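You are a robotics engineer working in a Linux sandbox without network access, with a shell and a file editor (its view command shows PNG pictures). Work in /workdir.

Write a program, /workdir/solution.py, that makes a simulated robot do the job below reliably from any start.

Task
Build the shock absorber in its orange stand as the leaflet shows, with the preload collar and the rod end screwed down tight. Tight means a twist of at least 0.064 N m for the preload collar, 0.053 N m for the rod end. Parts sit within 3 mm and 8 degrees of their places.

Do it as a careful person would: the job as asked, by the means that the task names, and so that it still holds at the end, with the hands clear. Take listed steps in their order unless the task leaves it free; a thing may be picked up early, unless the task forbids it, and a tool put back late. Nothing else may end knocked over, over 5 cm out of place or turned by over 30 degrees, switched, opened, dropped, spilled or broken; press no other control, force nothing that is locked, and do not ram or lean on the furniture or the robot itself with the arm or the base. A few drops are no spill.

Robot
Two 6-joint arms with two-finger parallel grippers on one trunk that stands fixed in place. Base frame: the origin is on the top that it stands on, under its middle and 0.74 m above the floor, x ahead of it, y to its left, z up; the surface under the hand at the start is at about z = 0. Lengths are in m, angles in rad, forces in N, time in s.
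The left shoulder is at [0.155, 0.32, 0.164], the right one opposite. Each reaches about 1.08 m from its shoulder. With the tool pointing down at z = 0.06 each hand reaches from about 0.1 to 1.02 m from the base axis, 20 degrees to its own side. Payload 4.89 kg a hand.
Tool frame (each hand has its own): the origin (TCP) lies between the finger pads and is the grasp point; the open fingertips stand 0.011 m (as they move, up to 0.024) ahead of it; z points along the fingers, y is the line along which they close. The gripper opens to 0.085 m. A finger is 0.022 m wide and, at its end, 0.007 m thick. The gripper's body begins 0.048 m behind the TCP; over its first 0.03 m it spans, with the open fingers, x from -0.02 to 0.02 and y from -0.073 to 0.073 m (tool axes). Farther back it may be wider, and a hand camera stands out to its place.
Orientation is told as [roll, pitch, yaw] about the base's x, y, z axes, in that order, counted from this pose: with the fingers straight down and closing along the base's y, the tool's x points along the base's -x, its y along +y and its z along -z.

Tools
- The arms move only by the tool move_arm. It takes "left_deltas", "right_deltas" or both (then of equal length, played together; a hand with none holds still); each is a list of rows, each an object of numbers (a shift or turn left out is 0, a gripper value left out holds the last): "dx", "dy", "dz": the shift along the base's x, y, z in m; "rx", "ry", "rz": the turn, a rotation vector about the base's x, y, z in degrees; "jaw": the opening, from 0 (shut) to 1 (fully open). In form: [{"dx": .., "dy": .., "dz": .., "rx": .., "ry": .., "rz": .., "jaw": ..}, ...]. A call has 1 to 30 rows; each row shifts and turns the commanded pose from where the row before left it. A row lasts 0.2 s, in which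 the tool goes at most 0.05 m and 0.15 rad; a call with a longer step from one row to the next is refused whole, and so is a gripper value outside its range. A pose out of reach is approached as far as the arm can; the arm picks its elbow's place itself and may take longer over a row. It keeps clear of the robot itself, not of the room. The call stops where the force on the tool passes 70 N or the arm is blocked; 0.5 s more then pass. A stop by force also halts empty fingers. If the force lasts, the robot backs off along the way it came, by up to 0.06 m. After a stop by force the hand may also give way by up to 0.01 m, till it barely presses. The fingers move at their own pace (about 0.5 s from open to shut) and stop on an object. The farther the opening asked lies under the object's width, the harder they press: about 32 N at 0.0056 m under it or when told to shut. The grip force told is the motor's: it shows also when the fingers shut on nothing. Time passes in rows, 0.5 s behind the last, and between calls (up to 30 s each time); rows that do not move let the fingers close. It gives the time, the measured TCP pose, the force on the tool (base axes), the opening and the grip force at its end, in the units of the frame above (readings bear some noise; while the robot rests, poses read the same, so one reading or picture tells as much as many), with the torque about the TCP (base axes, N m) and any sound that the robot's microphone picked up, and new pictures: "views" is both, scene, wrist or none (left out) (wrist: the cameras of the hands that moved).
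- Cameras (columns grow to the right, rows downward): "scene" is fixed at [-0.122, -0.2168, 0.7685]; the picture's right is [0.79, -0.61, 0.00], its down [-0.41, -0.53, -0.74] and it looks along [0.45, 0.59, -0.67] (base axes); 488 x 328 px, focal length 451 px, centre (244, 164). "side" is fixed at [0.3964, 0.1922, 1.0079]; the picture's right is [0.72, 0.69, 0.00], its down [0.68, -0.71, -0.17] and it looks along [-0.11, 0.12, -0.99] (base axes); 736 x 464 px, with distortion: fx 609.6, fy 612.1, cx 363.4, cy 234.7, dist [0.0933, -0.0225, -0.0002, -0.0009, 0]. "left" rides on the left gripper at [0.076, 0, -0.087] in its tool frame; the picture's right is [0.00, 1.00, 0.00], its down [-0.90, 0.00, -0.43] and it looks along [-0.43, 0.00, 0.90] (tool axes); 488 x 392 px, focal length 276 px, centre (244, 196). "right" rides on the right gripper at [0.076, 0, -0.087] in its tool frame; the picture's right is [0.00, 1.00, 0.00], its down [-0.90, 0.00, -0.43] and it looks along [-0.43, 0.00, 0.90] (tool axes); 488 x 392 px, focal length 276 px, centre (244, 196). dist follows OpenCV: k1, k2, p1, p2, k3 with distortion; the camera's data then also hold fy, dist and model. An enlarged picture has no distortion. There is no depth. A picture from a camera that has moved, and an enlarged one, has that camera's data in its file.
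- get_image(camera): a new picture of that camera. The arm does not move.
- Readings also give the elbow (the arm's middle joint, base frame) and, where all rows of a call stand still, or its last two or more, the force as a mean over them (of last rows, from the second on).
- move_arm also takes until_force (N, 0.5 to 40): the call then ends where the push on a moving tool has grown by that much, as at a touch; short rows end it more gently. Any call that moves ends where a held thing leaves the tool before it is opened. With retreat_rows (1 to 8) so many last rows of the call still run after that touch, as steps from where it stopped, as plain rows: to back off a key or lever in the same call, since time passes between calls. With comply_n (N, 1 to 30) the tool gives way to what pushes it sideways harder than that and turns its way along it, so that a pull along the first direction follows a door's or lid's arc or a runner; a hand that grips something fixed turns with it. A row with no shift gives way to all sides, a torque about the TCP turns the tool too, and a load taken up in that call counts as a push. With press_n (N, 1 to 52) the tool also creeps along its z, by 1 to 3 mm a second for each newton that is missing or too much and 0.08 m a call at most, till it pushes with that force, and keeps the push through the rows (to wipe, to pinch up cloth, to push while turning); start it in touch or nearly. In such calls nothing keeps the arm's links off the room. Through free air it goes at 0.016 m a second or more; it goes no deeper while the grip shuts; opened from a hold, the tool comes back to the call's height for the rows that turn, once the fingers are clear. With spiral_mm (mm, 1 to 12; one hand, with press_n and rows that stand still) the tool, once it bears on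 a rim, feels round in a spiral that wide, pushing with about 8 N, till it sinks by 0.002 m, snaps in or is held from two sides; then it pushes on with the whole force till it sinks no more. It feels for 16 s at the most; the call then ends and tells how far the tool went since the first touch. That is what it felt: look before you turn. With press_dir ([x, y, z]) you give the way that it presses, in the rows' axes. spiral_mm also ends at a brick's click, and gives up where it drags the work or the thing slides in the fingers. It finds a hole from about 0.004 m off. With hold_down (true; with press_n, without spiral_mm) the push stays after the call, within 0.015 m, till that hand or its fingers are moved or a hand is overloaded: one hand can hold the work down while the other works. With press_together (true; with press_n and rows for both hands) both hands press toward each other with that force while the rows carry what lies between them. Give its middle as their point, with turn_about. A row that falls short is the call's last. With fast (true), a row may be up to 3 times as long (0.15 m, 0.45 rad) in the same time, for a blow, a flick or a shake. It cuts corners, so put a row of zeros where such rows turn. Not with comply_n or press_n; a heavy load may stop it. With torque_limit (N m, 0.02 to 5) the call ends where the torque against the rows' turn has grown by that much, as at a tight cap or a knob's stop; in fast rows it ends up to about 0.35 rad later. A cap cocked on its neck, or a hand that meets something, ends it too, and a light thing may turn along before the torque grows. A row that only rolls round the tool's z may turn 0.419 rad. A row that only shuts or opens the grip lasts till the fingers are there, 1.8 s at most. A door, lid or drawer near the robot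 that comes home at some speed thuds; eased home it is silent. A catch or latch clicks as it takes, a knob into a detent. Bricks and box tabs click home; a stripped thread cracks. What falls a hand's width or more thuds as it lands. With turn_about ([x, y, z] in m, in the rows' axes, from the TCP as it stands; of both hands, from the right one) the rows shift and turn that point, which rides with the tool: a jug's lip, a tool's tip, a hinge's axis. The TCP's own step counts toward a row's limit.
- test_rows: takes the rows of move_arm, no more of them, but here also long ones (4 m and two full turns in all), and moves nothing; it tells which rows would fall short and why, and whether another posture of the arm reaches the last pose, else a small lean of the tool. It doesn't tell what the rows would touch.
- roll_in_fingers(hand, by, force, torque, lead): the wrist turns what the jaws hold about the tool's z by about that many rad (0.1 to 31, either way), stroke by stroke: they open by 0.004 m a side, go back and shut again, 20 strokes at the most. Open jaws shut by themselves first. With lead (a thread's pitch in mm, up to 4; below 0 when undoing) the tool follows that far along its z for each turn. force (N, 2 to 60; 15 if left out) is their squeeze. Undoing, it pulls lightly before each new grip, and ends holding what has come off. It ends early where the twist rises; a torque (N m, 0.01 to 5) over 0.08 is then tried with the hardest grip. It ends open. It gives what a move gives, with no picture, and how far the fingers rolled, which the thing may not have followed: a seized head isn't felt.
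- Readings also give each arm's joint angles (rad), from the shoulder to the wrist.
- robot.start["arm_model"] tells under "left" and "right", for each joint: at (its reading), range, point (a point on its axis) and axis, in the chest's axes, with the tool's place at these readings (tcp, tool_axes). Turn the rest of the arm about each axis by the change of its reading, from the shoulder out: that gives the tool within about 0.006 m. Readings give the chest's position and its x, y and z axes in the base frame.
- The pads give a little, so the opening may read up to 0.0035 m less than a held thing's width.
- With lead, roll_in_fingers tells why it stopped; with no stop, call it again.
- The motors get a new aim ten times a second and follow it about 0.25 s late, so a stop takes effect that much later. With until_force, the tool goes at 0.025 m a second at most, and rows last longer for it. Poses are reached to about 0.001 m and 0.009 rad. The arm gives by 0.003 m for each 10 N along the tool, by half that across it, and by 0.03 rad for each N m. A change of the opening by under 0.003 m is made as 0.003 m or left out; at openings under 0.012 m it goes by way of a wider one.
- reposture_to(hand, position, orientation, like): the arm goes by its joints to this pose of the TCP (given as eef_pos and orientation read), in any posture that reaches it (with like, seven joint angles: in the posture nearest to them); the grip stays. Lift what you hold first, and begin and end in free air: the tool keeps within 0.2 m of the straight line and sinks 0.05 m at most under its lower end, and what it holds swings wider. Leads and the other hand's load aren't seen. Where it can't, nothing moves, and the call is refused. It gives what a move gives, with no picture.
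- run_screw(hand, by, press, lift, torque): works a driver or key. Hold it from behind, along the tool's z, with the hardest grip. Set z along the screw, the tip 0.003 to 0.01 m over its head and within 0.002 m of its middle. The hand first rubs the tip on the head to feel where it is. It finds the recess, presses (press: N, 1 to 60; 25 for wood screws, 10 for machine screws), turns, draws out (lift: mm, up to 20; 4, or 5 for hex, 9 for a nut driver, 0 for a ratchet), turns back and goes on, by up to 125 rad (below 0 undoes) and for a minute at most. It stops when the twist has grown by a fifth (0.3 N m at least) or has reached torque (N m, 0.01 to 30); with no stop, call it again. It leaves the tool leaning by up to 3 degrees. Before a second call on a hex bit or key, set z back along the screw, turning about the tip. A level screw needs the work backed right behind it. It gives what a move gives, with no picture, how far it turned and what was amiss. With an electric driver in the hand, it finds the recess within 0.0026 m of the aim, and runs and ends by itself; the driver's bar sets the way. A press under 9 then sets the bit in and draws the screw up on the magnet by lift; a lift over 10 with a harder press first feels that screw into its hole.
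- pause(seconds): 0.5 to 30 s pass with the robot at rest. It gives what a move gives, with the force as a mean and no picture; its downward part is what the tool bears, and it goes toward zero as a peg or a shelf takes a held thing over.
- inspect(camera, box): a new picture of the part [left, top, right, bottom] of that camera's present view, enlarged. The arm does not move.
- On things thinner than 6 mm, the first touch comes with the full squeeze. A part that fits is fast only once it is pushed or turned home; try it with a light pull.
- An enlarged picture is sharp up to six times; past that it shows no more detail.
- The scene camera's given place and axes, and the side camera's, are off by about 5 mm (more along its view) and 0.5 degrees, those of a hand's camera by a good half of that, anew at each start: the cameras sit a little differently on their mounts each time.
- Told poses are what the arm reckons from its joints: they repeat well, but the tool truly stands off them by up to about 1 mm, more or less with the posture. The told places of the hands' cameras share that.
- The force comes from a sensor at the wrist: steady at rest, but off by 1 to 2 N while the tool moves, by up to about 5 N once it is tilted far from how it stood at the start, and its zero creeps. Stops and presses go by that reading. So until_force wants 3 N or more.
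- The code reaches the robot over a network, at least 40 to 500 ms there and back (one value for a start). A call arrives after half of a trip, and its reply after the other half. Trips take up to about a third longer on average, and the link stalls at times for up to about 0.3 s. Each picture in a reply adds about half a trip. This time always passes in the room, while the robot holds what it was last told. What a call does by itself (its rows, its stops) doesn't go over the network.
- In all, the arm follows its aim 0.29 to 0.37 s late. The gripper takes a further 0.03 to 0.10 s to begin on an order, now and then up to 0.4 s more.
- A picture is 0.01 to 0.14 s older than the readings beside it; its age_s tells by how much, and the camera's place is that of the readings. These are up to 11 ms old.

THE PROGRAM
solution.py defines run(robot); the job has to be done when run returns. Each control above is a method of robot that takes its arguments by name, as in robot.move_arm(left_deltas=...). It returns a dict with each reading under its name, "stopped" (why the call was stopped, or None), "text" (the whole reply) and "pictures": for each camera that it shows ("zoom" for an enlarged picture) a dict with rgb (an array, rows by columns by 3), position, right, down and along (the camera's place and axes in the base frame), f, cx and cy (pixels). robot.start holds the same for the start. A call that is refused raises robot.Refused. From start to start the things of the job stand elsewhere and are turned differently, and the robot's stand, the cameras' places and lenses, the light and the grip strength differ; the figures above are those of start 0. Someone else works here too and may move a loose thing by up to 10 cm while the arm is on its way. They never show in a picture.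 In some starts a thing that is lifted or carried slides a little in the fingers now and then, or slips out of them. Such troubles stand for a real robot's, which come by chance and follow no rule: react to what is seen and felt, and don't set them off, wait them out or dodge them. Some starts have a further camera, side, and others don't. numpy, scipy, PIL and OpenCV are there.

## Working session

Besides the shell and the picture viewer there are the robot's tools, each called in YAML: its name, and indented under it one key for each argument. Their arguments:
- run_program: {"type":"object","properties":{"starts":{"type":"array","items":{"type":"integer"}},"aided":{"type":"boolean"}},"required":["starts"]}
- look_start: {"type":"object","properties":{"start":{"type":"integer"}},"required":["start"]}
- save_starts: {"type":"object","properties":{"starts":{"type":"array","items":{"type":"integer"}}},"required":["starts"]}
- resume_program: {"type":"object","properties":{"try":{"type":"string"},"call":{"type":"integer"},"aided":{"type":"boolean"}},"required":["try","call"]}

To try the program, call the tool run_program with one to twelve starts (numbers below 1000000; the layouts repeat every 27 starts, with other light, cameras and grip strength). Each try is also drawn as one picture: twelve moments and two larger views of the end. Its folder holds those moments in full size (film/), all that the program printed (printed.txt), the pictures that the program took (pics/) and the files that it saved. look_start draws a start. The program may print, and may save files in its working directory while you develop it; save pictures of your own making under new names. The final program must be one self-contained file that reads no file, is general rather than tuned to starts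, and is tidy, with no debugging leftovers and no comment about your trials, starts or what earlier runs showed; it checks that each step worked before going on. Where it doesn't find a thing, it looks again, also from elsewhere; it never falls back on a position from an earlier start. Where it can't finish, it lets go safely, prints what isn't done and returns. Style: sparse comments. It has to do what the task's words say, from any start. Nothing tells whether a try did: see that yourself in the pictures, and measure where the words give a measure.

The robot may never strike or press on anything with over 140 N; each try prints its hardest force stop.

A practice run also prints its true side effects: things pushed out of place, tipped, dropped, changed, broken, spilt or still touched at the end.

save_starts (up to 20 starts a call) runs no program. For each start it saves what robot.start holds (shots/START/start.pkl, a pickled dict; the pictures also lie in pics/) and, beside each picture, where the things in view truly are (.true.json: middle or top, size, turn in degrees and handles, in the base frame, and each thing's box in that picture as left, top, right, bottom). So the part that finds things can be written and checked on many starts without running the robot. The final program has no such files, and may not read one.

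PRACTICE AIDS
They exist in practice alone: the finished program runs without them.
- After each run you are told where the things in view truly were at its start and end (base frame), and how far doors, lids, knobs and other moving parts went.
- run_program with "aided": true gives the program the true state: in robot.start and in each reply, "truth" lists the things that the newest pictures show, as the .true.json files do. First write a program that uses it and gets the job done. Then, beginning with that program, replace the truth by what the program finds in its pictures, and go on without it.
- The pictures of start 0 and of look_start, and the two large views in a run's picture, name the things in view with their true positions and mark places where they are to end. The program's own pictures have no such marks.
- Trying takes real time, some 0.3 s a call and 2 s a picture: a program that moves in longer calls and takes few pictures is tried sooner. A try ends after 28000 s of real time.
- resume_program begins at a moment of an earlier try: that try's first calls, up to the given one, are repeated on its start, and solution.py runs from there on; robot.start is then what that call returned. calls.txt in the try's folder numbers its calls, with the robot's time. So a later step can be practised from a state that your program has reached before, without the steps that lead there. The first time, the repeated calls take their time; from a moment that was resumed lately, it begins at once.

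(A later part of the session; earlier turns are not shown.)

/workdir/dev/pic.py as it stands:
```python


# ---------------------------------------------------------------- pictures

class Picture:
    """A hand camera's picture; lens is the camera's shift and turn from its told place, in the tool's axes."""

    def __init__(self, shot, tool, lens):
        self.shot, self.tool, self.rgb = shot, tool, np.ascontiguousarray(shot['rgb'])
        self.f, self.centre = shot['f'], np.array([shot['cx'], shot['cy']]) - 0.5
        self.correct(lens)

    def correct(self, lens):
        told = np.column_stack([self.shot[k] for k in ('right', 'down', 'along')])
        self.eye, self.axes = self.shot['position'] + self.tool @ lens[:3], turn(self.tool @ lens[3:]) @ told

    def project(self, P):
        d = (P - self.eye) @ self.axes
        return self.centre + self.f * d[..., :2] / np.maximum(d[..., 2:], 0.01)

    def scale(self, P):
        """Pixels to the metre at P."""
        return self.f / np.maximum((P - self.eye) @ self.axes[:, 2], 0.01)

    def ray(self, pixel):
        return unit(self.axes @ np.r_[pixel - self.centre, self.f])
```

resume_program:
  try: "037_start11"
  call: 330

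```text
start 11: the program ran to its end; ended at 573 s after 20 calls; force stops 0; side effects: none; picture: runs/044_start11/film.png
truly, at the start (base frame, m): short spring middle [0.227, 0.273, 0.009], turned -97.0 degrees; spring coupler middle [0.26, 0.135, 0.007], turned -51.0 degrees; long spring middle [0.415, 0.341, 0.023], turned 126.0 degrees; spring seat middle [0.262, 0.35, 0.006], turned -73.0 degrees; preload collar middle [0.441, 0.239, 0.006], turned -164.0 degrees; rod end middle [0.151, 0.196, 0.005], turned 10.0 degrees; peg stand middle [0.36, 0.08, 0.009], turned -90.0 degrees; gearbox cover middle [0.375, -0.178, 0.016], turned -87.0 degrees; shock body middle [0.3, 0.27, 0.075], turned -90.0 degrees; skate bearing middle [0.276, -0.138, 0.017], turned -90.0 degrees; skate bearing middle [0.276, -0.18, 0.017], turned -90.0 degrees; skate bearing middle [0.234, -0.138, 0.017], turned -90.0 degrees; bearing rack middle [0.255, -0.18, 0.009], turned -90.0 degrees; leaflet middle [0.615, 0.379, 0.133], turned -93.0 degrees; skate bearing middle [0.234, -0.18, 0.017], turned -90.0 degrees; skate bearing middle [0.234, -0.222, 0.017], turned -90.0 degrees
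truly, at the end (base frame, m): short spring middle [0.3, 0.271, 0.058], turned 38.0 degrees; spring coupler middle [0.3, 0.271, 0.07], turned -117.0 degrees; bump stop middle [0.3, 0.27, 0.099], turned -66.0 degrees; long spring middle [0.301, 0.27, 0.096], turned 130.0 degrees; spring seat middle [0.3, 0.27, 0.122], turned -128.0 degrees; preload collar middle [0.3, 0.27, 0.047], turned -164.0 degrees; rod end middle [0.3, 0.27, 0.145], turned 58.0 degrees; shock body middle [0.3, 0.27, 0.075], turned -90.0 degrees; peg stand middle [0.36, 0.08, 0.009], turned -90.0 degrees; skate bearing middle [0.234, -0.138, 0.017], turned -90.0 degrees
0.019
   probe {'dy': 0.006} right hand would fall short: row 5, 6, 7, 8, (row 5: the arm would meet the other arm; short by 0.004 m and 0.0 rad
   probe {'dx': -0.006} every row is in reach h
   probe {'rz': -3} right hand would fall short: row 7, 8, 9, 10 (row 7: the arm would meet the other arm; short by 0.0 m and 0.052 rad
   probe {'rz': 3} right hand would fall short: row 10 (row 10: (row 10: joint 6 at its end (1 is at the shoulder); short by 0.002 m a
0.04
   probe {'dy': 0.006} right hand would fall short: row 4, 5, 6, 7, (row 4: the arm would meet the other arm; short by 0.005 m and 0.0 rad
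   probe {'dx': -0.006} every row is in reach h
   probe {'rz': -3} right hand would fall short: row 7, 8, 9, 10 (row 7: the arm would meet the other arm; short by 0.0 m and 0.052 rad
   probe {'rz': 3} right hand would fall short: row 2, 3, 4, 5, (row 2: the arm would meet the robot's body; short by 0.0 m and 0.052 
0.055
   probe {'dy': 0.006} right hand would fall short: row 4, 5, 6, 7, (row 4: the arm would meet the other arm; short by 0.006 m and 0.0 rad
   probe {'dx': -0.006} right hand would fall short: row 8, 9, 10, 1 (row 8: the arm would meet the other arm; short by 0.004 m and 0.0 rad
   probe {'rz': -3} right hand would fall short: row 7, 8, 9, 10 (row 7: the arm would meet the other arm; short by 0.0 m and 0.052 rad
   probe {'rz': 3} right hand would fall short: row 2, 3, 4, 5, (row 2: the arm would meet the robot's body; short by 0.0 m and 0.052 
0.06
   probe {'dy': 0.006} right hand would fall short: row 3, 4, 5, 6, (row 3: the arm would meet the other arm; short by 0.003 m and 0.0 rad
   probe {'dx': -0.006} right hand would fall short: row 8, 9, 10, 1 (row 8: the arm would meet the other arm; short by 0.006 m and 0.0 rad
   probe {'rz': -3} right hand would fall short: row 7, 8, 9, 10 (row 7: the arm would meet the other arm; short by 0.0 m and 0.052 rad
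   probe {'rz': 3} right hand would fall short: row 2, 3, 4, 5, (row 2: the arm would meet the robot's body; short by 0.0 m and 0.052
```

```bash
cd /workdir; wc -l dev/*.py; cat mk.sh; cat dev/core.py; cat dev/hook.py
```

```text
   115 dev/arm.py
    60 dev/c1.py
   104 dev/chart.py
   309 dev/core.py
    23 dev/e1.py
    20 dev/e10.py
    26 dev/e11.py
    17 dev/e12.py
    11 dev/e13.py
    37 dev/e14.py
    39 dev/e15.py
    42 dev/e16.py
    42 dev/e17.py
    13 dev/e18.py
     8 dev/e19.py
    28 dev/e2.py
    28 dev/e20.py
     7 dev/e21.py
    13 dev/e22.py
     3 dev/e23.py
    22 dev/e3.py
    25 dev/e4.py
    32 dev/e5.py
    11 dev/e6.py
    20 dev/e7.py
     7 dev/e8.py
    20 dev/e9.py
    42 dev/hook.py
   739 dev/job.py
   128 dev/kin0.py
    27 dev/meas.py
    26 dev/pic.py
   256 dev/shape.py
    26 dev/tri.py
    75 dev/xarm.py
    72 dev/xw.py
  2473 total
#!/bin/bash
cd /workdir/dev; cat core.py pic.py chart.py shape.py arm.py job.py hook.py "$@" > ../solution.py; python3 -m py_compile ../solution.py; python3 -m pyflakes ../solution.py 2>/dev/null
"""Builds the shock absorber in its stand with one working arm and its hand camera."""
from collections import namedtuple
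from itertools import chain, islice, permutations, product

import cv2
import numpy as np
from scipy import ndimage, optimize
from scipy.spatial.transform import Rotation

UP = np.array([0.0, 0.0, 1.0])
TOOL_DOWN = np.diag([-1.0, 1.0, -1.0])
SIGN = {'left': 1.0, 'right': -1.0}
JOINTS = [0, 1, 3, 4, 5, 6]
Q_LOW = np.array([-2.93, -1.62, 0.22, -1.1, 0.22, -2.93])
Q_HIGH = np.array([2.93, 1.9, 2.8, 4.7, 2.92, 2.93])
Q_PARK = np.array([1.57, -0.65, 1.6, 0.95, 1.571, 0.0])
Q_WEIGHT = np.array([1.0, 1.0, 0.8, 0.4, 0.4, 0.2])
MAX_JAW = 0.085
RANDOM = np.random.default_rng(0)
rad = np.radians


class Trouble(Exception):
    """A step did not work."""


class Lost(Trouble):
    """A part is nowhere to be seen."""


def unit(v):
    return v / np.linalg.norm(v, axis=-1, keepdims=True)


def level(angle):
    return np.array([np.cos(angle), np.sin(angle), 0.0])


def wrap(angle):
    return (angle + np.pi) % (2 * np.pi) - np.pi


def turn(rotvec):
    return Rotation.from_rotvec(rotvec).as_matrix()


def rotvec(R):
    return Rotation.from_matrix(R).as_rotvec()


def tool_axes(heading, tilt):
    """Fingers down, then tilted to point along the heading; a positive tilt raises the camera."""
    h = level(heading)
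    x, z = np.cos(tilt) * h + np.sin(tilt) * UP, np.sin(tilt) * h - np.cos(tilt) * UP
    return np.column_stack([x, np.cross(z, x), z])


# ---------------------------------------------------------------- kinematics

def shoulder(side):
    return np.array([0.06, SIGN[side] * 0.42, 0.164])


def links(side, Q):
    """Joint places and axes for an array of postures."""
    s, q = SIGN[side], np.atleast_2d(Q).T[..., None]
    zero = 0 * q[0]
    out = np.hstack([np.cos(q[0]), -s * np.sin(q[0]), zero])
    inward = np.hstack([-np.sin(q[0]), -s * np.cos(q[0]), zero])

    def lean(a):
        return np.sin(a) * out + np.cos(a) * UP

    upper, fore, pitch = lean(q[1]), lean(q[1] + q[2]), q[1] + q[2] - q[3]
    elbow = shoulder(side) + 0.425 * upper
    wrist = elbow + 0.392 * fore
    neck = lean(pitch + np.pi / 2)
    z = -lean(pitch) * np.sin(q[4]) + inward * np.cos(q[4])
    x = -np.cos(q[5]) * neck + s * np.sin(q[5]) * np.cross(z, neck)
    return dict(out=out, inward=inward, upper=upper, fore=fore, elbow=elbow, wrist=wrist, neck=neck,
                tcp=wrist + 0.134 * inward + 0.1 * neck + 0.242 * z, R=np.stack([x, np.cross(z, x), z], -1))


def forward(side, q):
    k = links(side, q)
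    return k['tcp'][0], k['R'][0]


def inverse(side, p, R):
    """The elbow-up posture for a tool pose, or None."""
    s, z = SIGN[side], R[:, 2]
    w = p - 0.242 * z - shoulder(side)
    reach = np.hypot(w[0], w[1])
    if reach < 0.165:
        return None
    a = np.arctan2(w[1], w[0]) + s * np.arcsin(0.134 / reach)
    out, inward = level(a), level(a - s * np.pi / 2)
    pitch = np.arctan2(-z @ out, -z[2])
    neck = np.cos(pitch) * out - np.sin(pitch) * UP
    u, v = w @ out - 0.1 * np.cos(pitch), w[2] + 0.1 * np.sin(pitch)
    c = (u * u + v * v - 0.425 ** 2 - 0.392 ** 2) / (2 * 0.425 * 0.392)
    if abs(c) > 1:
        return None
    bend = np.arccos(c)
    lift = np.arctan2(u, v) - np.arctan2(0.392 * np.sin(bend), 0.425 + 0.392 * c)
    roll = np.arctan2(s * R[:, 0] @ np.cross(z, neck), -R[:, 0] @ neck)
    q = np.array([wrap(-s * a), lift, bend, lift + bend - pitch, np.arccos(z @ inward), roll])
    return q if np.all(q > Q_LOW) and np.all(q < Q_HIGH) else None


def poses_along(side, way):
    """Tool poses, a row apart, along straight joint moves through the postures."""
    poses = []
    for a, b in zip(way, way[1:]):
        k = links(side, np.linspace(a, b, 41))
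        shift = np.linalg.norm(np.diff(k['tcp'], axis=0), axis=1).max()
        spin = np.linalg.norm(rotvec(k['R'][1:] @ k['R'][:-1].transpose(0, 2, 1)), axis=1).max()
        k = links(side, np.linspace(a, b, int(40 * max(shift / 0.04, spin / 0.125)) + 2)[1:])
        poses += zip(k['tcp'], k['R'])
    return poses


def effort(a, b):
    return np.abs((b - a) * Q_WEIGHT).sum()


def finger_tip(jaw):
    """How far the fingertips stand ahead of the TCP."""
    return np.sqrt(0.0575 ** 2 - (jaw / 2 - 0.0066) ** 2) - 0.0339


def hand_balls(jaw):
    """Balls (x, y, z, radius) that cover the hand, in the tool frame; the fingertips come first."""
    tip, half, balls = finger_tip(jaw), jaw / 2, []
    for s in (-1, 1):
        balls += [(x, s * (half + 0.0035), tip - z, 0.0038) for x in (-0.008, -0.003, 0.003, 0.008)
                  for z in (0.003, 0.008, 0.014)]
    for s in (-1, 1):
        balls += [(x, s * (half + 0.0068), tip - z, 0.0072) for x in (-0.0045, 0.0045)
                  for z in (0.013, 0.02, 0.027, 0.034)]
        knuckle, outer = np.array([half + 0.008, tip - 0.046]), np.array([half + 0.027, tip - 0.05])
        crank = np.array([0.054 + 0.4 * min(half, 0.026), -0.062 - 0.5 * half])
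        for a, b, x in ((knuckle, np.array([0.013, -0.075]), 0.011), (outer, crank, 0.006)):
            balls += [(u, s * y, z, 0.0105) for y, z in np.linspace(a, b, 4) for u in (-x, x)]
        balls += [(0, s * 0.02, -0.07, 0.024), (0, s * 0.035, -0.085, 0.022)]
        balls += [(-0.044, s * 0.007, z, 0.018) for z in (-0.094, -0.111)]
    balls += [(0, 0, -0.07, 0.025), (0.081, 0, -0.098, 0.02), (0.06, 0, -0.108, 0.009), (0.045, 0, -0.114, 0.009)]
    balls += [(0, 0, z, 0.044) for z in (-0.115, -0.145, -0.18)]
    return np.array(balls)


FINGERTIP_BALLS = 24
HAND_BULK = np.array([(0, 0, 0.005, 0.03), (0, 0.04, -0.02, 0.035), (0, -0.04, -0.02, 0.035), (0, 0.04, -0.07, 0.035),
                      (0, -0.04, -0.07, 0.035), (0.081, 0, -0.098, 0.022), (-0.044, 0, -0.102, 0.028),
                      (0, 0, -0.12, 0.045), (0, 0, -0.18, 0.045), (0, 0, -0.242, 0.052)])


def arm_rods(side, k):
    """The arm's links as (from, to, radius), shoulder first."""
    s, i = shoulder(side), k['inward']
    neck = k['wrist'] + 0.134 * i
    head = neck + 0.1 * k['neck']
    return [(s + 0 * i, s + 0.155 * i, 0.067), (s + 0.138 * i, k['elbow'] + 0.138 * i, 0.054),
            (k['elbow'] + 0.01 * i, k['elbow'] + 0.155 * i, 0.064),
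            (k['elbow'] + 0.007 * i, k['wrist'] + 0.007 * i, 0.045), (k['wrist'] - 0.015 * i, neck, 0.047),
            (neck - 0.02 * k['neck'], head, 0.047), (head - 0.02 * k['R'][..., 2], head + 0.06 * k['R'][..., 2], 0.047)]


def in_base(k, points):
    return k['tcp'][:, None] + np.einsum('nij,mj->nmi', k['R'], points)


# ---------------------------------------------------------------- solids, as distance functions

def rod(a, b, radius):
    a, b = np.asarray(a, float), np.asarray(b, float)
    ab = b - a

    def distance(P):
        t = np.clip(((P - a) * ab).sum(-1) / ((ab * ab).sum(-1) + 1e-12), 0, 1)
        return np.linalg.norm(P - a - t[..., None] * ab, axis=-1) - radius
    return distance


def post(at, radius, top):
    def distance(P):
        side, over = np.hypot(P[..., 0] - at[0], P[..., 1] - at[1]) - radius, P[..., 2] - top
        return np.hypot(np.maximum(side, 0), np.maximum(over, 0)) + np.minimum(np.maximum(side, over), 0)
    return distance


def block(at, yaw, half_x, half_y, top):
    axes = np.array([level(yaw), level(yaw + np.pi / 2), UP])

    def distance(P):
        d = np.abs((P - [at[0], at[1], 0]) @ axes.T) - [half_x, half_y, top]
        return np.linalg.norm(np.maximum(d, 0), axis=-1) + np.minimum(d.max(-1), 0)
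    return distance


def easel(a, b):
    """A leaflet that leans back from its foot line a-b, away from the robot."""
    along = unit(b - a)
    back = np.array([along[1], -along[0], 0.0]) * np.sign(along[1])
    face = -0.887 * back + 0.462 * UP

    def distance(P):
        d = P - (a + b) / 2
        return np.maximum.reduce([d @ face, d[..., 2] - 0.268, np.abs(d @ along) - np.linalg.norm(b - a) / 2])
    return distance


def trunk(side):
    return [post(shoulder(side), 0.066, 0.235), post(shoulder(side), 0.076, 0.03)]


MAST = [post((-0.008, 0), 0.055, 0.1), block((-0.022, 0), 0, 0.093, 0.03, 0.125),
        rod((-0.008, 0, 0.11), (-0.165, 0, 0.8), 0.024), rod((-0.17, 0, 0.8), (-0.17, 0, 0.95), 0.1)]


class Space:
    """What one hand, with a given opening and load, has to keep clear of."""

    def __init__(self, side, jaw, solids, robot_solids, load=None):
        self.side, self.solids, self.robot_solids = side, solids, robot_solids
        self.hand = hand_balls(jaw)
        if load is not None:
            self.hand = np.vstack([self.hand, load])

    def room(self, Q, close=False):
        """Distance to spare beyond the margins, for each posture; close is for slow moves that feel their way."""
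        k = links(self.side, Q)
        rods, counts = arm_rods(self.side, k), (4, 9, 4, 10, 4, 4, 3)
        arm = np.concatenate([np.linspace(a, b, n, axis=1) for (a, b, _), n in zip(rods, counts)], 1)
        arm_size = np.repeat([r for _, _, r in rods], counts)

        def gap(solids, P, size):
            return (np.minimum.reduce([s(P) for s in solids]) - size).min(1)

        P = np.concatenate([in_base(k, self.hand[:, :3]), arm], 1)
        size = np.r_[self.hand[:, 3] + (0.005 if close else 0.012), arm_size + 0.015]
        if close:
            size[:FINGERTIP_BALLS] -= 0.003
        first = FINGERTIP_BALLS if close else 0
        rooms = [gap(self.solids + self.robot_solids, P, size), (P[..., 2] - size)[:, first:].min(1)]

        bulk = in_base(k, HAND_BULK[:, :3])
        P, size = np.concatenate([bulk, arm[:, -11:]], 1), np.r_[HAND_BULK[:, 3], arm_size[-11:]] + 0.012
        own = [rod(a[:, None], b[:, None], r) for a, b, r in rods]
        rooms += [gap(trunk(self.side) + own[:2] + ([] if close else self.robot_solids), P, size),
                  gap(own[3:4], bulk[:, :-1], HAND_BULK[:-1, 3] + 0.008)]
        return np.minimum.reduce(rooms)

    def room_along(self, poses, close=False):
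        """The least room over a run of tool poses; -1 where the arm cannot follow them."""
        Q = []
        for p, R in poses:
            Q.append(inverse(self.side, p, R))
            if Q[-1] is None or len(Q) > 1 and np.abs(Q[-1] - Q[-2]).max() > 1.0:
                return -1.0
        return self.room(np.array(Q), close).min()

    def passes(self, a, b, ends):
        """Whether a straight joint move is free; right over the ends, it may be as cramped as they are."""
        Q = np.linspace(a, b, int(effort(a, b) / 0.02) + 2)
        k = links(self.side, Q)
        head = ((k['wrist'] + 0.1 * k['neck'] - shoulder(self.side)) * k['out']).sum(1)
        if np.abs(head).min() < 0.07 or head.min() * head.max() < 0:
            return False
        least = np.minimum.reduce([min(room - 0.001, 0) * (np.linalg.norm((k['tcp'] - p)[:, :2], axis=1) < 0.04)
                                   for p, room in ends])
        return all(self.room(Q[::5]) > least[::5]) and all(self.room(Q) > least)

    def path(self, a, b, tries=250):
        """Postures from a to b with straight, free joint moves between them, or None."""
        poses = [forward(self.side, q) for q in (a, b)]
        ends = [(p, room) for (p, _), room in zip(poses, self.room(np.array([a, b])))]
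        if self.passes(a, b, ends):
            return [a, b]
        for height in (0.1, 0.16, 0.22, 0.3, 0.4):
            way = [inverse(self.side, np.r_[p[:2], max(p[2], height)], R) for p, R in poses]
            way = [a] + [q for q in way if q is not None] + [b]
            if all(self.passes(u, v, ends) for u, v in zip(way, way[1:])):
                return self.shorten(way, ends)
        trees = [[[q]] for q in (a, b)]
        for tree, (p, R), height in ((t, pose, h) for t, pose in zip(trees, poses) for h in (0.05, 0.12, 0.2)):
            q = inverse(self.side, p + height * UP, R)
            if q is not None and self.passes(tree[-1][-1], q, ends):
                tree.append(tree[-1] + [q])
        for n in range(tries):
            mine, other = trees[n % 2], trees[1 - n % 2]
            aim = np.clip(a + (b - a) * RANDOM.random() + RANDOM.normal(0, 0.5, 6), Q_LOW, Q_HIGH)
            way = min(mine, key=lambda w: effort(w[-1], aim))
            aim = way[-1] + (aim - way[-1]) * min(1, RANDOM.uniform(0.2, 1.0) / effort(way[-1], aim))
            if not self.passes(way[-1], aim, ends):
                continue
            mine.append(way + [aim])
            rest = min(other, key=lambda w: effort(w[-1], aim))
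            if self.passes(aim, rest[-1], ends):
                way = mine[-1] + rest[::-1]
                return self.shorten(way[::-1] if n % 2 else way, ends)
        return None

    def shorten(self, way, ends):
        out, i = [way[0]], 0
        while i < len(way) - 1:
            i = next(j for j in range(len(way) - 1, i, -1) if j == i + 1 or self.passes(way[i], way[j], ends))
            out.append(way[i])
        return out


import pickle,time,traceback
np.set_printoptions(precision=4, suppress=True, linewidth=200)
class Rec:
    def __init__(s,robot): s.r=robot; s.start=robot.start; s.Refused=robot.Refused; s.truth={}; s.n=0; s.note(robot.start)
    def note(s,r):
        s.t=r.get('t',getattr(s,'t',0)); s.last=r
        for t in r.get('truth') or []:
            n=t['name']
            if n=='leaflet' and abs(t['yaw']+90)<.1 and t['centre'][0] in(0.619,0.569) and t['centre'][1]<-0.3: n='leaflet2'
            s.truth[n]=dict(t,n=s.n)
        for w in ('crack','thud','click'):
            if w in r.get('text',''): log('SOUND',[l for l in r['text'].splitlines() if w in l])
        if r.get('stopped') and 'as was asked' not in r['stopped']: log('STOP',r['stopped'][:150])
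        return r
    def __getattr__(s,k):
        def f(**kw):
            s.n+=1; return s.note(getattr(s.r,k)(**kw))
        return f
DATA=[]; REC=None; LOG=None
def show(a):
    if isinstance(a,Pose):
        s='<%s %s ax %s m %.2f'%(a.shape.name,(a.middle*1000).round(1),a.axis.round(2),a.match)
        if a.shape is STAND: s+=' yaw %.1f'%np.degrees(bearing(a.R[:,0]))
        t=REC.truth.get('shock body' if a.shape in (STAND,CAP,ROD_TIP) else a.shape.name)
        if t: s+=' err %s tilt %s%s'%(((a.middle-t['centre'])*1000).round(1)[:3 if a.shape in PARTS else 2],t['tilt'],'' if t['n']>=REC.n-1 else ' OLD')
        return s+'>'
    return '' if isinstance(a,Picture) else str(a)
def log(tag,*a):
    print('%3d %5.0f'%(REC.n,REC.t),tag,*map(show,a),file=LOG,flush=True)
    for p in a:
        if isinstance(p,Picture):
            DATA.append(dict(tag=tag,n=REC.n,shot=p.shot,R=p.tool,eye=p.eye,axes=p.axes,truth=dict(REC.truth),poses=[(x.shape.name,x.p,x.R,x.match) for x in a if isinstance(x,Pose)]))
real_run=run
def run(robot):
    global REC,LOG
    LOG=open('log.txt','w'); REC=Rec.__new__(Rec); REC.__init__(robot)
    try: (globals().get('experiment') or real_run)(REC)
    except Exception: traceback.print_exc(); print(traceback.format_exc()[-900:])
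    pickle.dump(DATA,open('data.pkl','wb'))
    print('calls',REC.n,'t',REC.t,'cpu %.0f'%time.process_time())
```

```bash
cd /workdir; cat dev/arm.py
```

```text
# ---------------------------------------------------------------- arms

CAMERA_AT = np.array([0.076, 0.0, -0.087])


class Arm:
    """One arm: its latest readings, its moves and its camera."""

    def __init__(self, robot, side):
        self.robot, self.side = robot, side
        self.view, self.lens = robot.start['pictures'][side], np.zeros(6)
        self.take(robot.start)
        self.aim_p, self.aim_R, self.jaw, self.held = self.p, self.R, self.width, None
        self.mount = self.R.T @ np.column_stack([self.view[k] for k in ('right', 'down', 'along')])

    def take(self, reply):
        def read(name):
            return np.array(reply[f'{self.side}_{name}'])
        self.p, self.q = read('eef_pos'), read('joint angles')[JOINTS]
        self.R = Rotation.from_euler('xyz', read('orientation')).as_matrix() @ TOOL_DOWN
        self.force, self.moment = read('contact_force'), read('moment')
        self.width, self.squeeze = float(read('grip_width')), float(read('grasp_force'))

    def ask(self, control, **arguments):
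        try:
            return getattr(self.robot, control)(**arguments)
        except self.robot.Refused as refusal:
            raise Trouble(f'{control} was refused: {refusal}') from refusal

    def rows(self, poses):
        """The rows that lead through the poses, and the pose that they end in."""
        rows, at, axes = [], self.aim_p, self.aim_R
        for p, R in poses:
            shift, spin = np.round(p - at, 4), np.round(np.degrees(rotvec(R @ axes.T)), 2)
            rows.append(dict(zip(('dx', 'dy', 'dz', 'rx', 'ry', 'rz'), map(float, np.r_[shift, spin]))))
            at, axes = at + shift, turn(rad(spin)) @ axes
        return rows, at, axes

    def can_follow(self, poses):
        """Whether the robot itself takes this run of poses."""
        rows = self.rows(poses[::-(len(poses) // 30 + 1)][::-1])[0]
        text = self.ask('test_rows', **{self.side + '_deltas': rows})['text']
        log('ORACLE', text[:200]) if 'fall short' in text else None
        return 'fall short' not in text

    def play(self, poses, jaw=None, **options):
        """Moves through the poses, setting the jaw in the first row; True if a touch or twist ended the move."""
        for first in range(0, len(poses), 30):
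            rows, p, R = self.rows(poses[first:first + 30])
            if jaw is not None:
                self.jaw, rows[0]['jaw'] = jaw, float(np.clip(jaw / MAX_JAW, 0, 1))
            reply = self.ask('move_arm', **{self.side + '_deltas': rows}, **options)
            self.take(reply)
            why = reply['stopped'] or 'out of reach' in reply['text'] and 'out of reach'
            self.aim_p, self.aim_R = (self.p, self.R) if why else (p, R)
            if why and 'left the tool' in why:
                self.held = None
                raise Trouble('it slipped out of the fingers')
            if reply['stopped'] and options:
                return True
            if why:
                raise Trouble(f'the {self.side} arm was stopped: {why}')
        return False

    def reposture(self, q):
        p, R = forward(self.side, q)
        self.take(self.ask('reposture_to', hand=self.side, position=p.tolist(), like=np.insert(q, 2, 0).tolist(),
                           orientation=Rotation.from_matrix(R @ TOOL_DOWN).as_euler('xyz').tolist()))
        self.aim_p, self.aim_R = self.p, self.R

    def grip(self, jaw):
        self.play([(self.aim_p, self.aim_R)], jaw)

    def grips(self, width, under=0.0045):
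        """Whether the fingers press on something about that wide."""
        return max(width - under, 0.003) < self.width < width + 0.003 and self.squeeze > 2

    def line(self, p, R=None, step=0.02, still=0, **options):
        R = self.aim_R if R is None else R
        spin = rotvec(R @ self.aim_R.T)
        n = int(max(np.linalg.norm(p - self.aim_p) / step, np.linalg.norm(spin) / 0.12)) + 1
        poses = [(self.aim_p + (p - self.aim_p) * t, turn(spin * t) @ self.aim_R) for t in np.arange(1, n + 1) / n]
        return self.play(poses + poses[-1:] * still, **options)

    def settle(self, p, R):
        """Goes there, then makes up for what the arm fell short."""
        self.line(p, R, still=2)
        self.line(2 * p - self.p, still=1)

    def lower(self, depth, force=4):
        """Goes straight down; True if it touched something on the way."""
        return self.line(self.aim_p - depth * UP, step=0.002, until_force=force)

    def rise_to(self, height, step=0.02):
        if height > self.aim_p[2]:
            self.line(np.r_[self.aim_p[:2], height], step=step)

    def look(self, target=None, span=None):
        """The whole view, or one enlarged to show span metres round the target."""
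        if target is None:
            return Picture(self.ask('get_image', camera=self.side)['pictures'][self.side], self.R, self.lens)
        axes = dict(zip(('right', 'down', 'along'), (self.R @ self.mount).T))
        whole = Picture({**self.view, **axes, 'position': self.p + self.R @ CAMERA_AT}, self.R, self.lens)
        size = np.array(whole.rgb.shape[1::-1], float)
        half = size / 2 * np.clip(span * whole.scale(target) / size[1], 1 / 6, 1)
        middle = np.clip(whole.project(target), half, size - half)
        box = [float(x) for x in np.r_[middle - half, middle + half]]
        return Picture(self.ask('inspect', camera=self.side, box=box)['pictures']['zoom'], self.R, self.lens)

    def solids(self, q):
        k = links(self.side, q)
        hand = rod(k['tcp'][0], k['tcp'][0] - 0.2 * k['R'][0][:, 2], 0.09)
        return trunk(self.side) + [rod(a[0], b[0], r) for a, b, r in arm_rods(self.side, k)] + [hand]
```

```bash
cd /workdir; sed -n 1,370p dev/job.py
```

```text
# ---------------------------------------------------------------- the table

def barrier(x, top):
    """Everything ahead of x, up to a height."""
    return block((x + 1, 0), 0, 1, 3, top)


def bearing(v):
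    return np.arctan2(v[1], v[0])


def apart(a, b):
    return np.linalg.norm((a - b)[:2])


class Table:
    """What is known of the table: the stand, the fixed things, and all that lies about."""

    def __init__(self):
        self.stand, self.stack_top = None, 0.092
        self.fixed, self.screens = [barrier(0.3, 0.27), barrier(0.7, 3)], []
        self.patches, self.spots = [], {shape: [] for shape in PARTS}

    def plate(self, top=PLATE_TOP):
        return block(self.stand.p, bearing(self.stand.R[:, 0]), 0.03, 0.042, top)

    def stack(self):
        if self.stand is None:
            return []
        at = self.stand.p
        return [block(at, bearing(self.stand.R[:, 0]), 0.02, 0.02, 0.037), post(at, 0.015, self.stack_top),
                post(at, 0.003, 0.137)]

    def update(self, chart):
        """Replaces what was known by what the chart shows."""
        def unseen(things):
            return [t for t in things if not chart.shows(t[1][None])[0]]

        self.patches = unseen(self.patches)
        for colour in ('red', 'orange', 'yellow', 'green', 'blue'):
            for middle, yaw, length, width in chart.patches(colour):
                if self.plate()(middle) > 0.004 and chart.shows(middle[None])[0]:
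                    top = 0.047 if colour == 'blue' else 0.02
                    self.patches.append((block(middle, yaw, length / 2, width / 2, top), middle, top))
        for shape, old in self.spots.items():
            self.spots[shape] = unseen(old) + chart.spots(shape.colour, max(shape.width, shape.height / 1.5) / 2)

    def candidates(self, shape, without=()):
        """The likeliest places of a part first."""
        def promise(spot):
            return spot[0] / (1 + (apart(spot[1], self.stand.p) / 0.4) ** 6)

        places = []
        for _, at in sorted(self.spots[shape], key=promise, reverse=True):
            if all(apart(at, other) > 0.02 for other in places + list(without)):
                places.append(at)
        return places

    def loose(self, but, low=True):
        """Solids for the loose things, but for the one at a place; with low False, the tall ones alone."""
        things = [(solid, at) for solid, at, top in self.patches if low or top > 0.03]
        for shape, count in ((COUPLER, 1), (SEAT, 2), (ROD_END, 1)):
            if low and shape in self.spots:
                things += [(post(at, 0.016, 0.014), at) for at in self.candidates(shape)[:count]]
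        return [solid for solid, at in things if but is None or apart(at, but) > 0.024]

    def obstacles(self, but, low=True):
        """What a hand has to keep clear of on the table; fingertips may come down on the plate."""
        return [self.plate(0.003)] + self.stack() + self.loose(but, low)


# ---------------------------------------------------------------- the job

TILT = rad(38.6)  # at this tilt the camera stands straight over what the fingers hold
SIGHT = rad(12.8)
HEADINGS = rad(np.arange(-180, 180, 10))
HOVER = 0.075
FAIR_MATCH, WEAK_MATCH = 0.42, 0.3

# offset moves the fingers ahead and up from their usual place; end is the tilt for setting the part down again,
# or None if it goes on the stack.
Grasp = namedtuple('Grasp', 'arm heading tilt offset end')


def view_poses(side, target, distance, leans, headings):
    """Tool poses that see the target clear of the fingers, leaning from straight down by so many degrees."""
    away = bearing(target - shoulder(side))
    for lean in rad(leans):
        for way in rad([0, 45, -45, 90, -90, 135, -135, 180] if lean else [0]):
            for heading in headings:
                R = turn(lean * level(away + way - np.pi / 2)) @ tool_axes(heading, SIGHT)
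                yield target - R @ (CAMERA_AT + distance * np.array([-np.sin(SIGHT), 0, np.cos(SIGHT)])), R


def fingers_at(point, heading, tilt, width):
    """The tool pose that brings the low end of the pads to a point."""
    R, share = tool_axes(heading, tilt), np.clip(tilt / TILT, -1, 1)
    rise = 0.011 * (1 - abs(share)) * abs(np.sin(tilt))
    return point + rise * UP - R @ [-0.011 * share, 0, finger_tip(width)], R


def grasp_pose(part, heading, tilt, offset=(0, 0)):
    point = part.p + part.shape.hold * part.axis
    point[2] = max(part.foot() + 0.001, point[2] - 0.008, 0.001)
    return fingers_at(point + offset[0] * level(heading) + offset[1] * UP, heading, tilt, part.shape.width)


def lies(part):
    return abs(part.axis[2]) < 0.7


def stands(part):
    return not lies(part) and (part.axis[2] > 0 or part.shape.either_way)


class Builder:
    def __init__(self, robot):
        self.arms = {side: Arm(robot, side) for side in SIGN}
        self.table = Table()
        self.worker = self.active = None
        self.rod = np.zeros(3)
        self.tried = []
        self.carried = False

    # moving about

    def other(self, arm):
        return self.arms['left' if arm.side == 'right' else 'right']

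    def space(self, arm, solids, jaw=None, load=None):
        other = self.other(arm)
        robot = other.solids(Q_PARK if other is self.active else other.q) + MAST
        ball = load and [[*load.middle, np.hypot(load.shape.width, load.shape.height) / 2]]
        return Space(arm.side, arm.jaw if jaw is None else jaw, self.table.fixed + solids, robot, ball)

    def airspace(self, arm, jaw):
        """The space above all loose things."""
        return self.space(arm, self.table.stack() + [barrier(-1, 0.047)], jaw, arm.held)

    def park(self, arm):
        if effort(arm.q, Q_PARK) < 0.05:
            return
        space = self.airspace(arm, arm.jaw)
        way = space.path(arm.q, Q_PARK, 100)
        room = space.room(np.linspace(arm.q, Q_PARK, 100))
        if way and arm.can_follow(poses_along(arm.side, way)):
            arm.play(poses_along(arm.side, way))
        elif room.min() > min(room[0], 0) - 0.02:
            log('REPOSTURE', arm.side, room[::10])
            arm.reposture(Q_PARK)

    def go(self, arm, poses, jaw=None, nearest=True, dip=0.0):
        """Takes the hand to one of the poses, from which it can go down by dip; False if there is no way to any."""
        if self.active is not arm:
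            self.active = arm
            self.park(self.other(arm))
        jaw = arm.jaw if jaw is None else jaw
        on_the_way = self.airspace(arm, min(jaw, arm.jaw))
        there = [self.airspace(arm, opening) for opening in np.linspace(min(jaw, 0.02), jaw, 3)]
        goals = [(q, pose) for pose in poses for q in [inverse(arm.side, *pose)] if q is not None]
        if nearest:
            goals.sort(key=lambda goal: effort(arm.q, goal[0]))
        free = (goal for goal in goals if len(goals) == 1 or all(space.room(goal[0])[0] > 0 for space in there))
        for q, (p, R) in islice(free, 8):
            way = on_the_way.path(arm.q, q)
            log('NOPATH', p, q) if not way else None
            run = way and poses_along(arm.side, way) + [(p, R)] * 2
            if run and arm.can_follow(run + [(p - z * UP, R) for z in np.linspace(0, dip, 8 if dip else 0)]):
                if jaw < arm.jaw:
                    arm.grip(jaw)
                arm.play(run)
                if jaw > arm.jaw:
                    arm.grip(jaw)
                return True
        return False

    def travel(self, arm, pose, jaw=None):
        if not self.go(arm, [pose], jaw):
            raise Trouble('there is no free way for the arm')

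    # looking

    def chart(self, arm, middle):
        other = self.other(arm)
        hiding = other.solids(other.q) + arm.solids(arm.q)[:6] + MAST + self.table.stack()
        return Chart(arm.look(), arm.jaw, middle, hiding + self.table.screens)

    def find_stand(self):
        for side, y in (('right', 0.1), ('right', -0.2), ('left', 0.3), ('left', 0.0), ('right', 0.3)):
            arm, middle = self.arms[side], np.array([0.28, y, 0])
            if not self.go(arm, view_poses(side, middle, 0.55, [0, 10], rad([180, 0, 160, -160])), nearest=False):
                continue
            for at, _, length, width in self.chart(arm, middle).patches('orange'):
                if 0.04 < min(length, width) and max(length, width) < 0.11:
                    guesses = [Pose(STAND, at * [1, 1, 0], turn(yaw * UP)) for yaw in rad(np.arange(-90, 90, 10))]
                    stand = match(Edges(arm.look(at, 0.15), STAND.colour), guesses, 0.025)
                    log('stand', stand)
                    if stand.match > WEAK_MATCH:
                        return stand
        raise Trouble('the stand was not found')

    def survey(self, ahead, aside):
        """Looks the table over from four places round the stand."""
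        arm, at, charts = self.worker, self.table.stand.p, []
        for x, y in ((ahead, -aside), (-0.8 * ahead, -aside), (-0.8 * ahead, aside), (ahead, aside)):
            poses = view_poses(arm.side, at + [x, y, 0], 0.45, [0, 10, 20, 30], rad([180, 0, 160, -160]))
            if self.go(arm, poses, MAX_JAW, nearest=False):
                charts.append(self.chart(arm, at))
        return charts

    def map_table(self):
        table, at = self.table, self.table.stand.p
        table.fixed = [barrier(at[0] + 0.09, 0.27), barrier(at[0] + 0.39, 3)]
        charts = self.survey(0.11, 0.17)
        edge = np.vstack([chart.paper_edge() for chart in charts] + [at])
        foot = leaflet_foot(edge[(np.abs(edge - at - [0.2, 0, 0]) < [0.15, 0.46, 1]).all(1)])
        log('leaflet', foot)
        if not foot:
            raise Trouble('the leaflet was not found')
        sides = [block(at + [1.15, y, 0], 0, 1, 1, 0.27) for y in (-1.45, 1.45)]
        table.fixed = [easel(*foot), table.fixed[1]] + sides
        table.screens = [easel(*(end - [0.005, 0, 0] for end in foot))] + table.fixed[1:]
        for chart in charts:
            chart.hiding += table.screens
            table.update(chart)

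    def over_rod(self, heading, height=0.15):
        return fingers_at(np.r_[self.rod[:2], height], heading, TILT, 0.03)

    def plan_swing(self):
        """The widest clockwise run of headings, half a turn at most, in which the hand can work low on the stand."""
        space = self.space(self.worker, self.table.loose(None, low=False), 0.04)
        free = [space.room_along([self.over_rod(h + d, z) for d in rad([5, -5]) for z in (0.04, 0.1, 0.2)]) > 0
                for h in HEADINGS]
        count, first = max((np.cumprod(np.roll(free[::-1], i + 1)).sum(), h) for i, h in enumerate(HEADINGS))
        if count < 5:
            raise Trouble('there is no room to work round the stand')
        self.heading = first - rad(5) * (count - 1)
        self.swing = min(rad(10) * (count - 1), np.pi)
        log('swing', self.worker.side, np.degrees(self.heading), np.degrees(self.swing), count)

    def calibrate(self):
        """Finds the camera's true place, and the rod's, from views of the body's red cap from all round."""
        arm, sightings = self.worker, []
        cap = Pose(CAP, self.rod * [1, 1, 0] + CAP.seat * UP)
        slanted = list(view_poses(arm.side, cap.middle, 0.26, [35], HEADINGS[::4]))
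        stops = [[self.over_rod(self.heading + share * self.swing, 0.17)] for share in (0.5, -0.5, 0)]
        stops += [[(p, R) for p, R in slanted if abs(wrap(bearing(p + R @ CAMERA_AT - cap.p) - way)) < 0.9]
                  for way in rad([70, 180, -70])]
        for poses in stops:
            if self.go(arm, poses, MAX_JAW):
                picture = arm.look(cap.middle, 0.06)
                seen = match(Edges(picture, CAP.colour), [cap], 0.018)
                log('cap', seen, picture)
                if seen.match > FAIR_MATCH:
                    sightings.append((picture, picture.project(seen.middle)))
                    cap = seen if len(sightings) == 1 else cap
        if len(sightings) < 3:
            raise Trouble('the shock body was not seen well')

        def misses(x):
            point, off = cap.middle + x[6:] / 1000, []
            for picture, pixel in sightings:
                picture.correct(x[:6] / 1000)
                off += list((picture.project(point) - pixel) / picture.scale(point) / 0.0004)
            return np.r_[off, x / [2.5, 2.5, 2.5, 4, 4, 4, 20, 20, 0.4]]

        x = optimize.least_squares(misses, np.zeros(9), loss='soft_l1').x / 1000
        log('lens', x * 1000, misses(x * 1000)[:-9] * 0.4)
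        arm.lens, self.rod = x[:6], np.r_[cap.p[:2] + x[6:8], ROD_TIP.seat]
        self.travel(arm, self.over_rod(self.heading))
        guess = Pose(STAND, self.rod * [1, 1, 0], self.table.stand.R)
        stand = match(Edges(arm.look(guess.p, 0.11), STAND.colour), [guess], 0.003)
        self.table.stand = stand if stand.match > WEAK_MATCH else guess
        tip = match(Edges(arm.look(self.rod, 0.03), ROD_TIP.colour), [Pose(ROD_TIP, self.rod)], 0.003)
        log('stand', stand, tip)
        if tip.match > FAIR_MATCH:
            self.rod = tip.p

    def peer(self, shape, at):
        """Looks at a place from aside; gives the part and whether it rests flat on the table, or None."""
        table, round_it = self.table, at + rings((18, 8))[::6]
        for arm in (self.worker, self.other(self.worker)):
            poses = list(view_poses(arm.side, at, 0.26, [35], HEADINGS[::3]))
            clear = [(p, R) for p, R in poses if in_sight(p + R @ CAMERA_AT, round_it, table.stack() + table.screens + MAST).all()]
            if self.go(arm, clear, MAX_JAW) or self.go(arm, poses, MAX_JAW):
                table.update(self.chart(arm, table.stand.p))
                edges = Edges(arm.look(at, 0.09), shape.colour)
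                part, flat = identify(edges, shape, at, table.plate())
                log('peer', part, flat, edges.picture)
                return (part, flat) if part.match > FAIR_MATCH else None
        return None

    def find(self, shape):
        for ahead, aside in ((0, 0), (0.11, 0.17), (0.06, 0.08), (0.16, 0.33)):
            for chart in self.survey(ahead, aside) if ahead else ():
                self.table.update(chart)
            looked = []
            for _ in range(4):
                for at in self.table.candidates(shape, looked)[:1]:
                    found = self.peer(shape, at)
                    if found:
                        return found
                    looked.append(at)
        raise Lost('it was not found')

    # choosing a grasp

    def opening(self, arm, shape):
        return shape.width + (0.009 if arm is self.worker else 0.016)

    def free_grasps(self, arm, part, low, tilts, offsets=((0, 0),), cramped=False):
        """The grasps that touch nothing else, the easiest first, for setting the part down as it was."""
        space = self.space(arm, self.table.obstacles(part.middle, low), self.opening(arm, part.shape))
        headings = np.r_[HEADINGS, HEADINGS + rad(5)] if cramped else HEADINGS
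        if lies(part):
            headings = bearing(part.axis) + np.array([0, np.pi])
        for tilt, offset in product(rad(tilts), offsets):
            found = []
            for heading in headings if offset[0] * tilt < 0.003 else ():
                p, R = grasp_pose(part, heading, tilt, offset)
                room = space.room_along([(p + z * UP, R) for z in (0, 0.012, 0.03, 0.05, HOVER)], close=True)
                if room > -0.002 * cramped:
                    found.append((effort(arm.q, inverse(arm.side, p, R)) - 400 * min(room, 0.004), heading))
            yield from (Grasp(arm, heading, tilt, offset, tilt) for _, heading in sorted(found))

    def useful_grasps(self, part, low=True):
        """Grasps for putting the part on the stack or, if it has fallen over, for turning it a quarter turn back."""
        if part.shape is ROD_END:
            for grasp in self.free_grasps(self.worker, part, low, [53, 50, 56, 47]):
                if part.lean(grasp.heading) < 0:
                    yield grasp._replace(end=None)
        elif stands(part):
            for grasp in self.free_grasps(self.worker, part, low, [np.degrees(TILT)]):
                yield grasp._replace(end=None)
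        else:
            for arm in (self.worker, self.other(self.worker)):
                for grasp in self.free_grasps(arm, part, low, [52, 45, -36, -44, 38]):
                    if not lies(part) or part.shape.either_way or part.lean(grasp.heading) * grasp.tilt < 0:
                        yield grasp._replace(end=max(grasp.tilt - np.sign(grasp.tilt) * np.pi / 2, rad(-42)))

    def shifting_grasps(self, part, low):
        """Grasps by either arm for moving the part into the open."""
        upright, slanted = [0, 12, -12, 25, -25], [38, -36, 47, -44, 56]
        shifted, raised = [(0.006, 0), (-0.006, 0)], [(0, 0.005), (0.006, 0.005), (-0.006, 0.005)]
        for tier in ((upright + slanted, [(0, 0)]), (upright + slanted, shifted),
                     (slanted + upright, [(0, 0)] + shifted, True), (slanted + upright, raised[:1], True),
                     ([0, 6, -6, 12, -12], raised, True)):
            for arm in (self.worker, self.other(self.worker)):
                yield from self.free_grasps(arm, part, low, *tier)

    def untried(self, part, grasp):
        """Notes the grasp; False if one much like it has failed there before."""
        if any(apart(at, part.middle) < 0.01 and (old.arm, old.tilt, old.offset) == (grasp.arm, grasp.tilt, grasp.offset)
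               and abs(wrap(old.heading - grasp.heading)) < rad(15) for at, old in self.tried):
            return False
        self.tried.append((part.middle, grasp))
        return True

    # handling

    def take(self, arm, part, p, R, loosely=False):
        """Comes down round the part and shuts the fingers on it."""
        clear = np.ptp(part.place(part.shape.points)[:, 2]) + (0.009 if loosely else 0.004)
        arm.settle(p + clear * UP, R)
        if arm.lower(clear):
            if arm.p[2] > p[2] + (0.0065 if loosely else 0.003):
                raise Trouble('the fingers came down on something')
```

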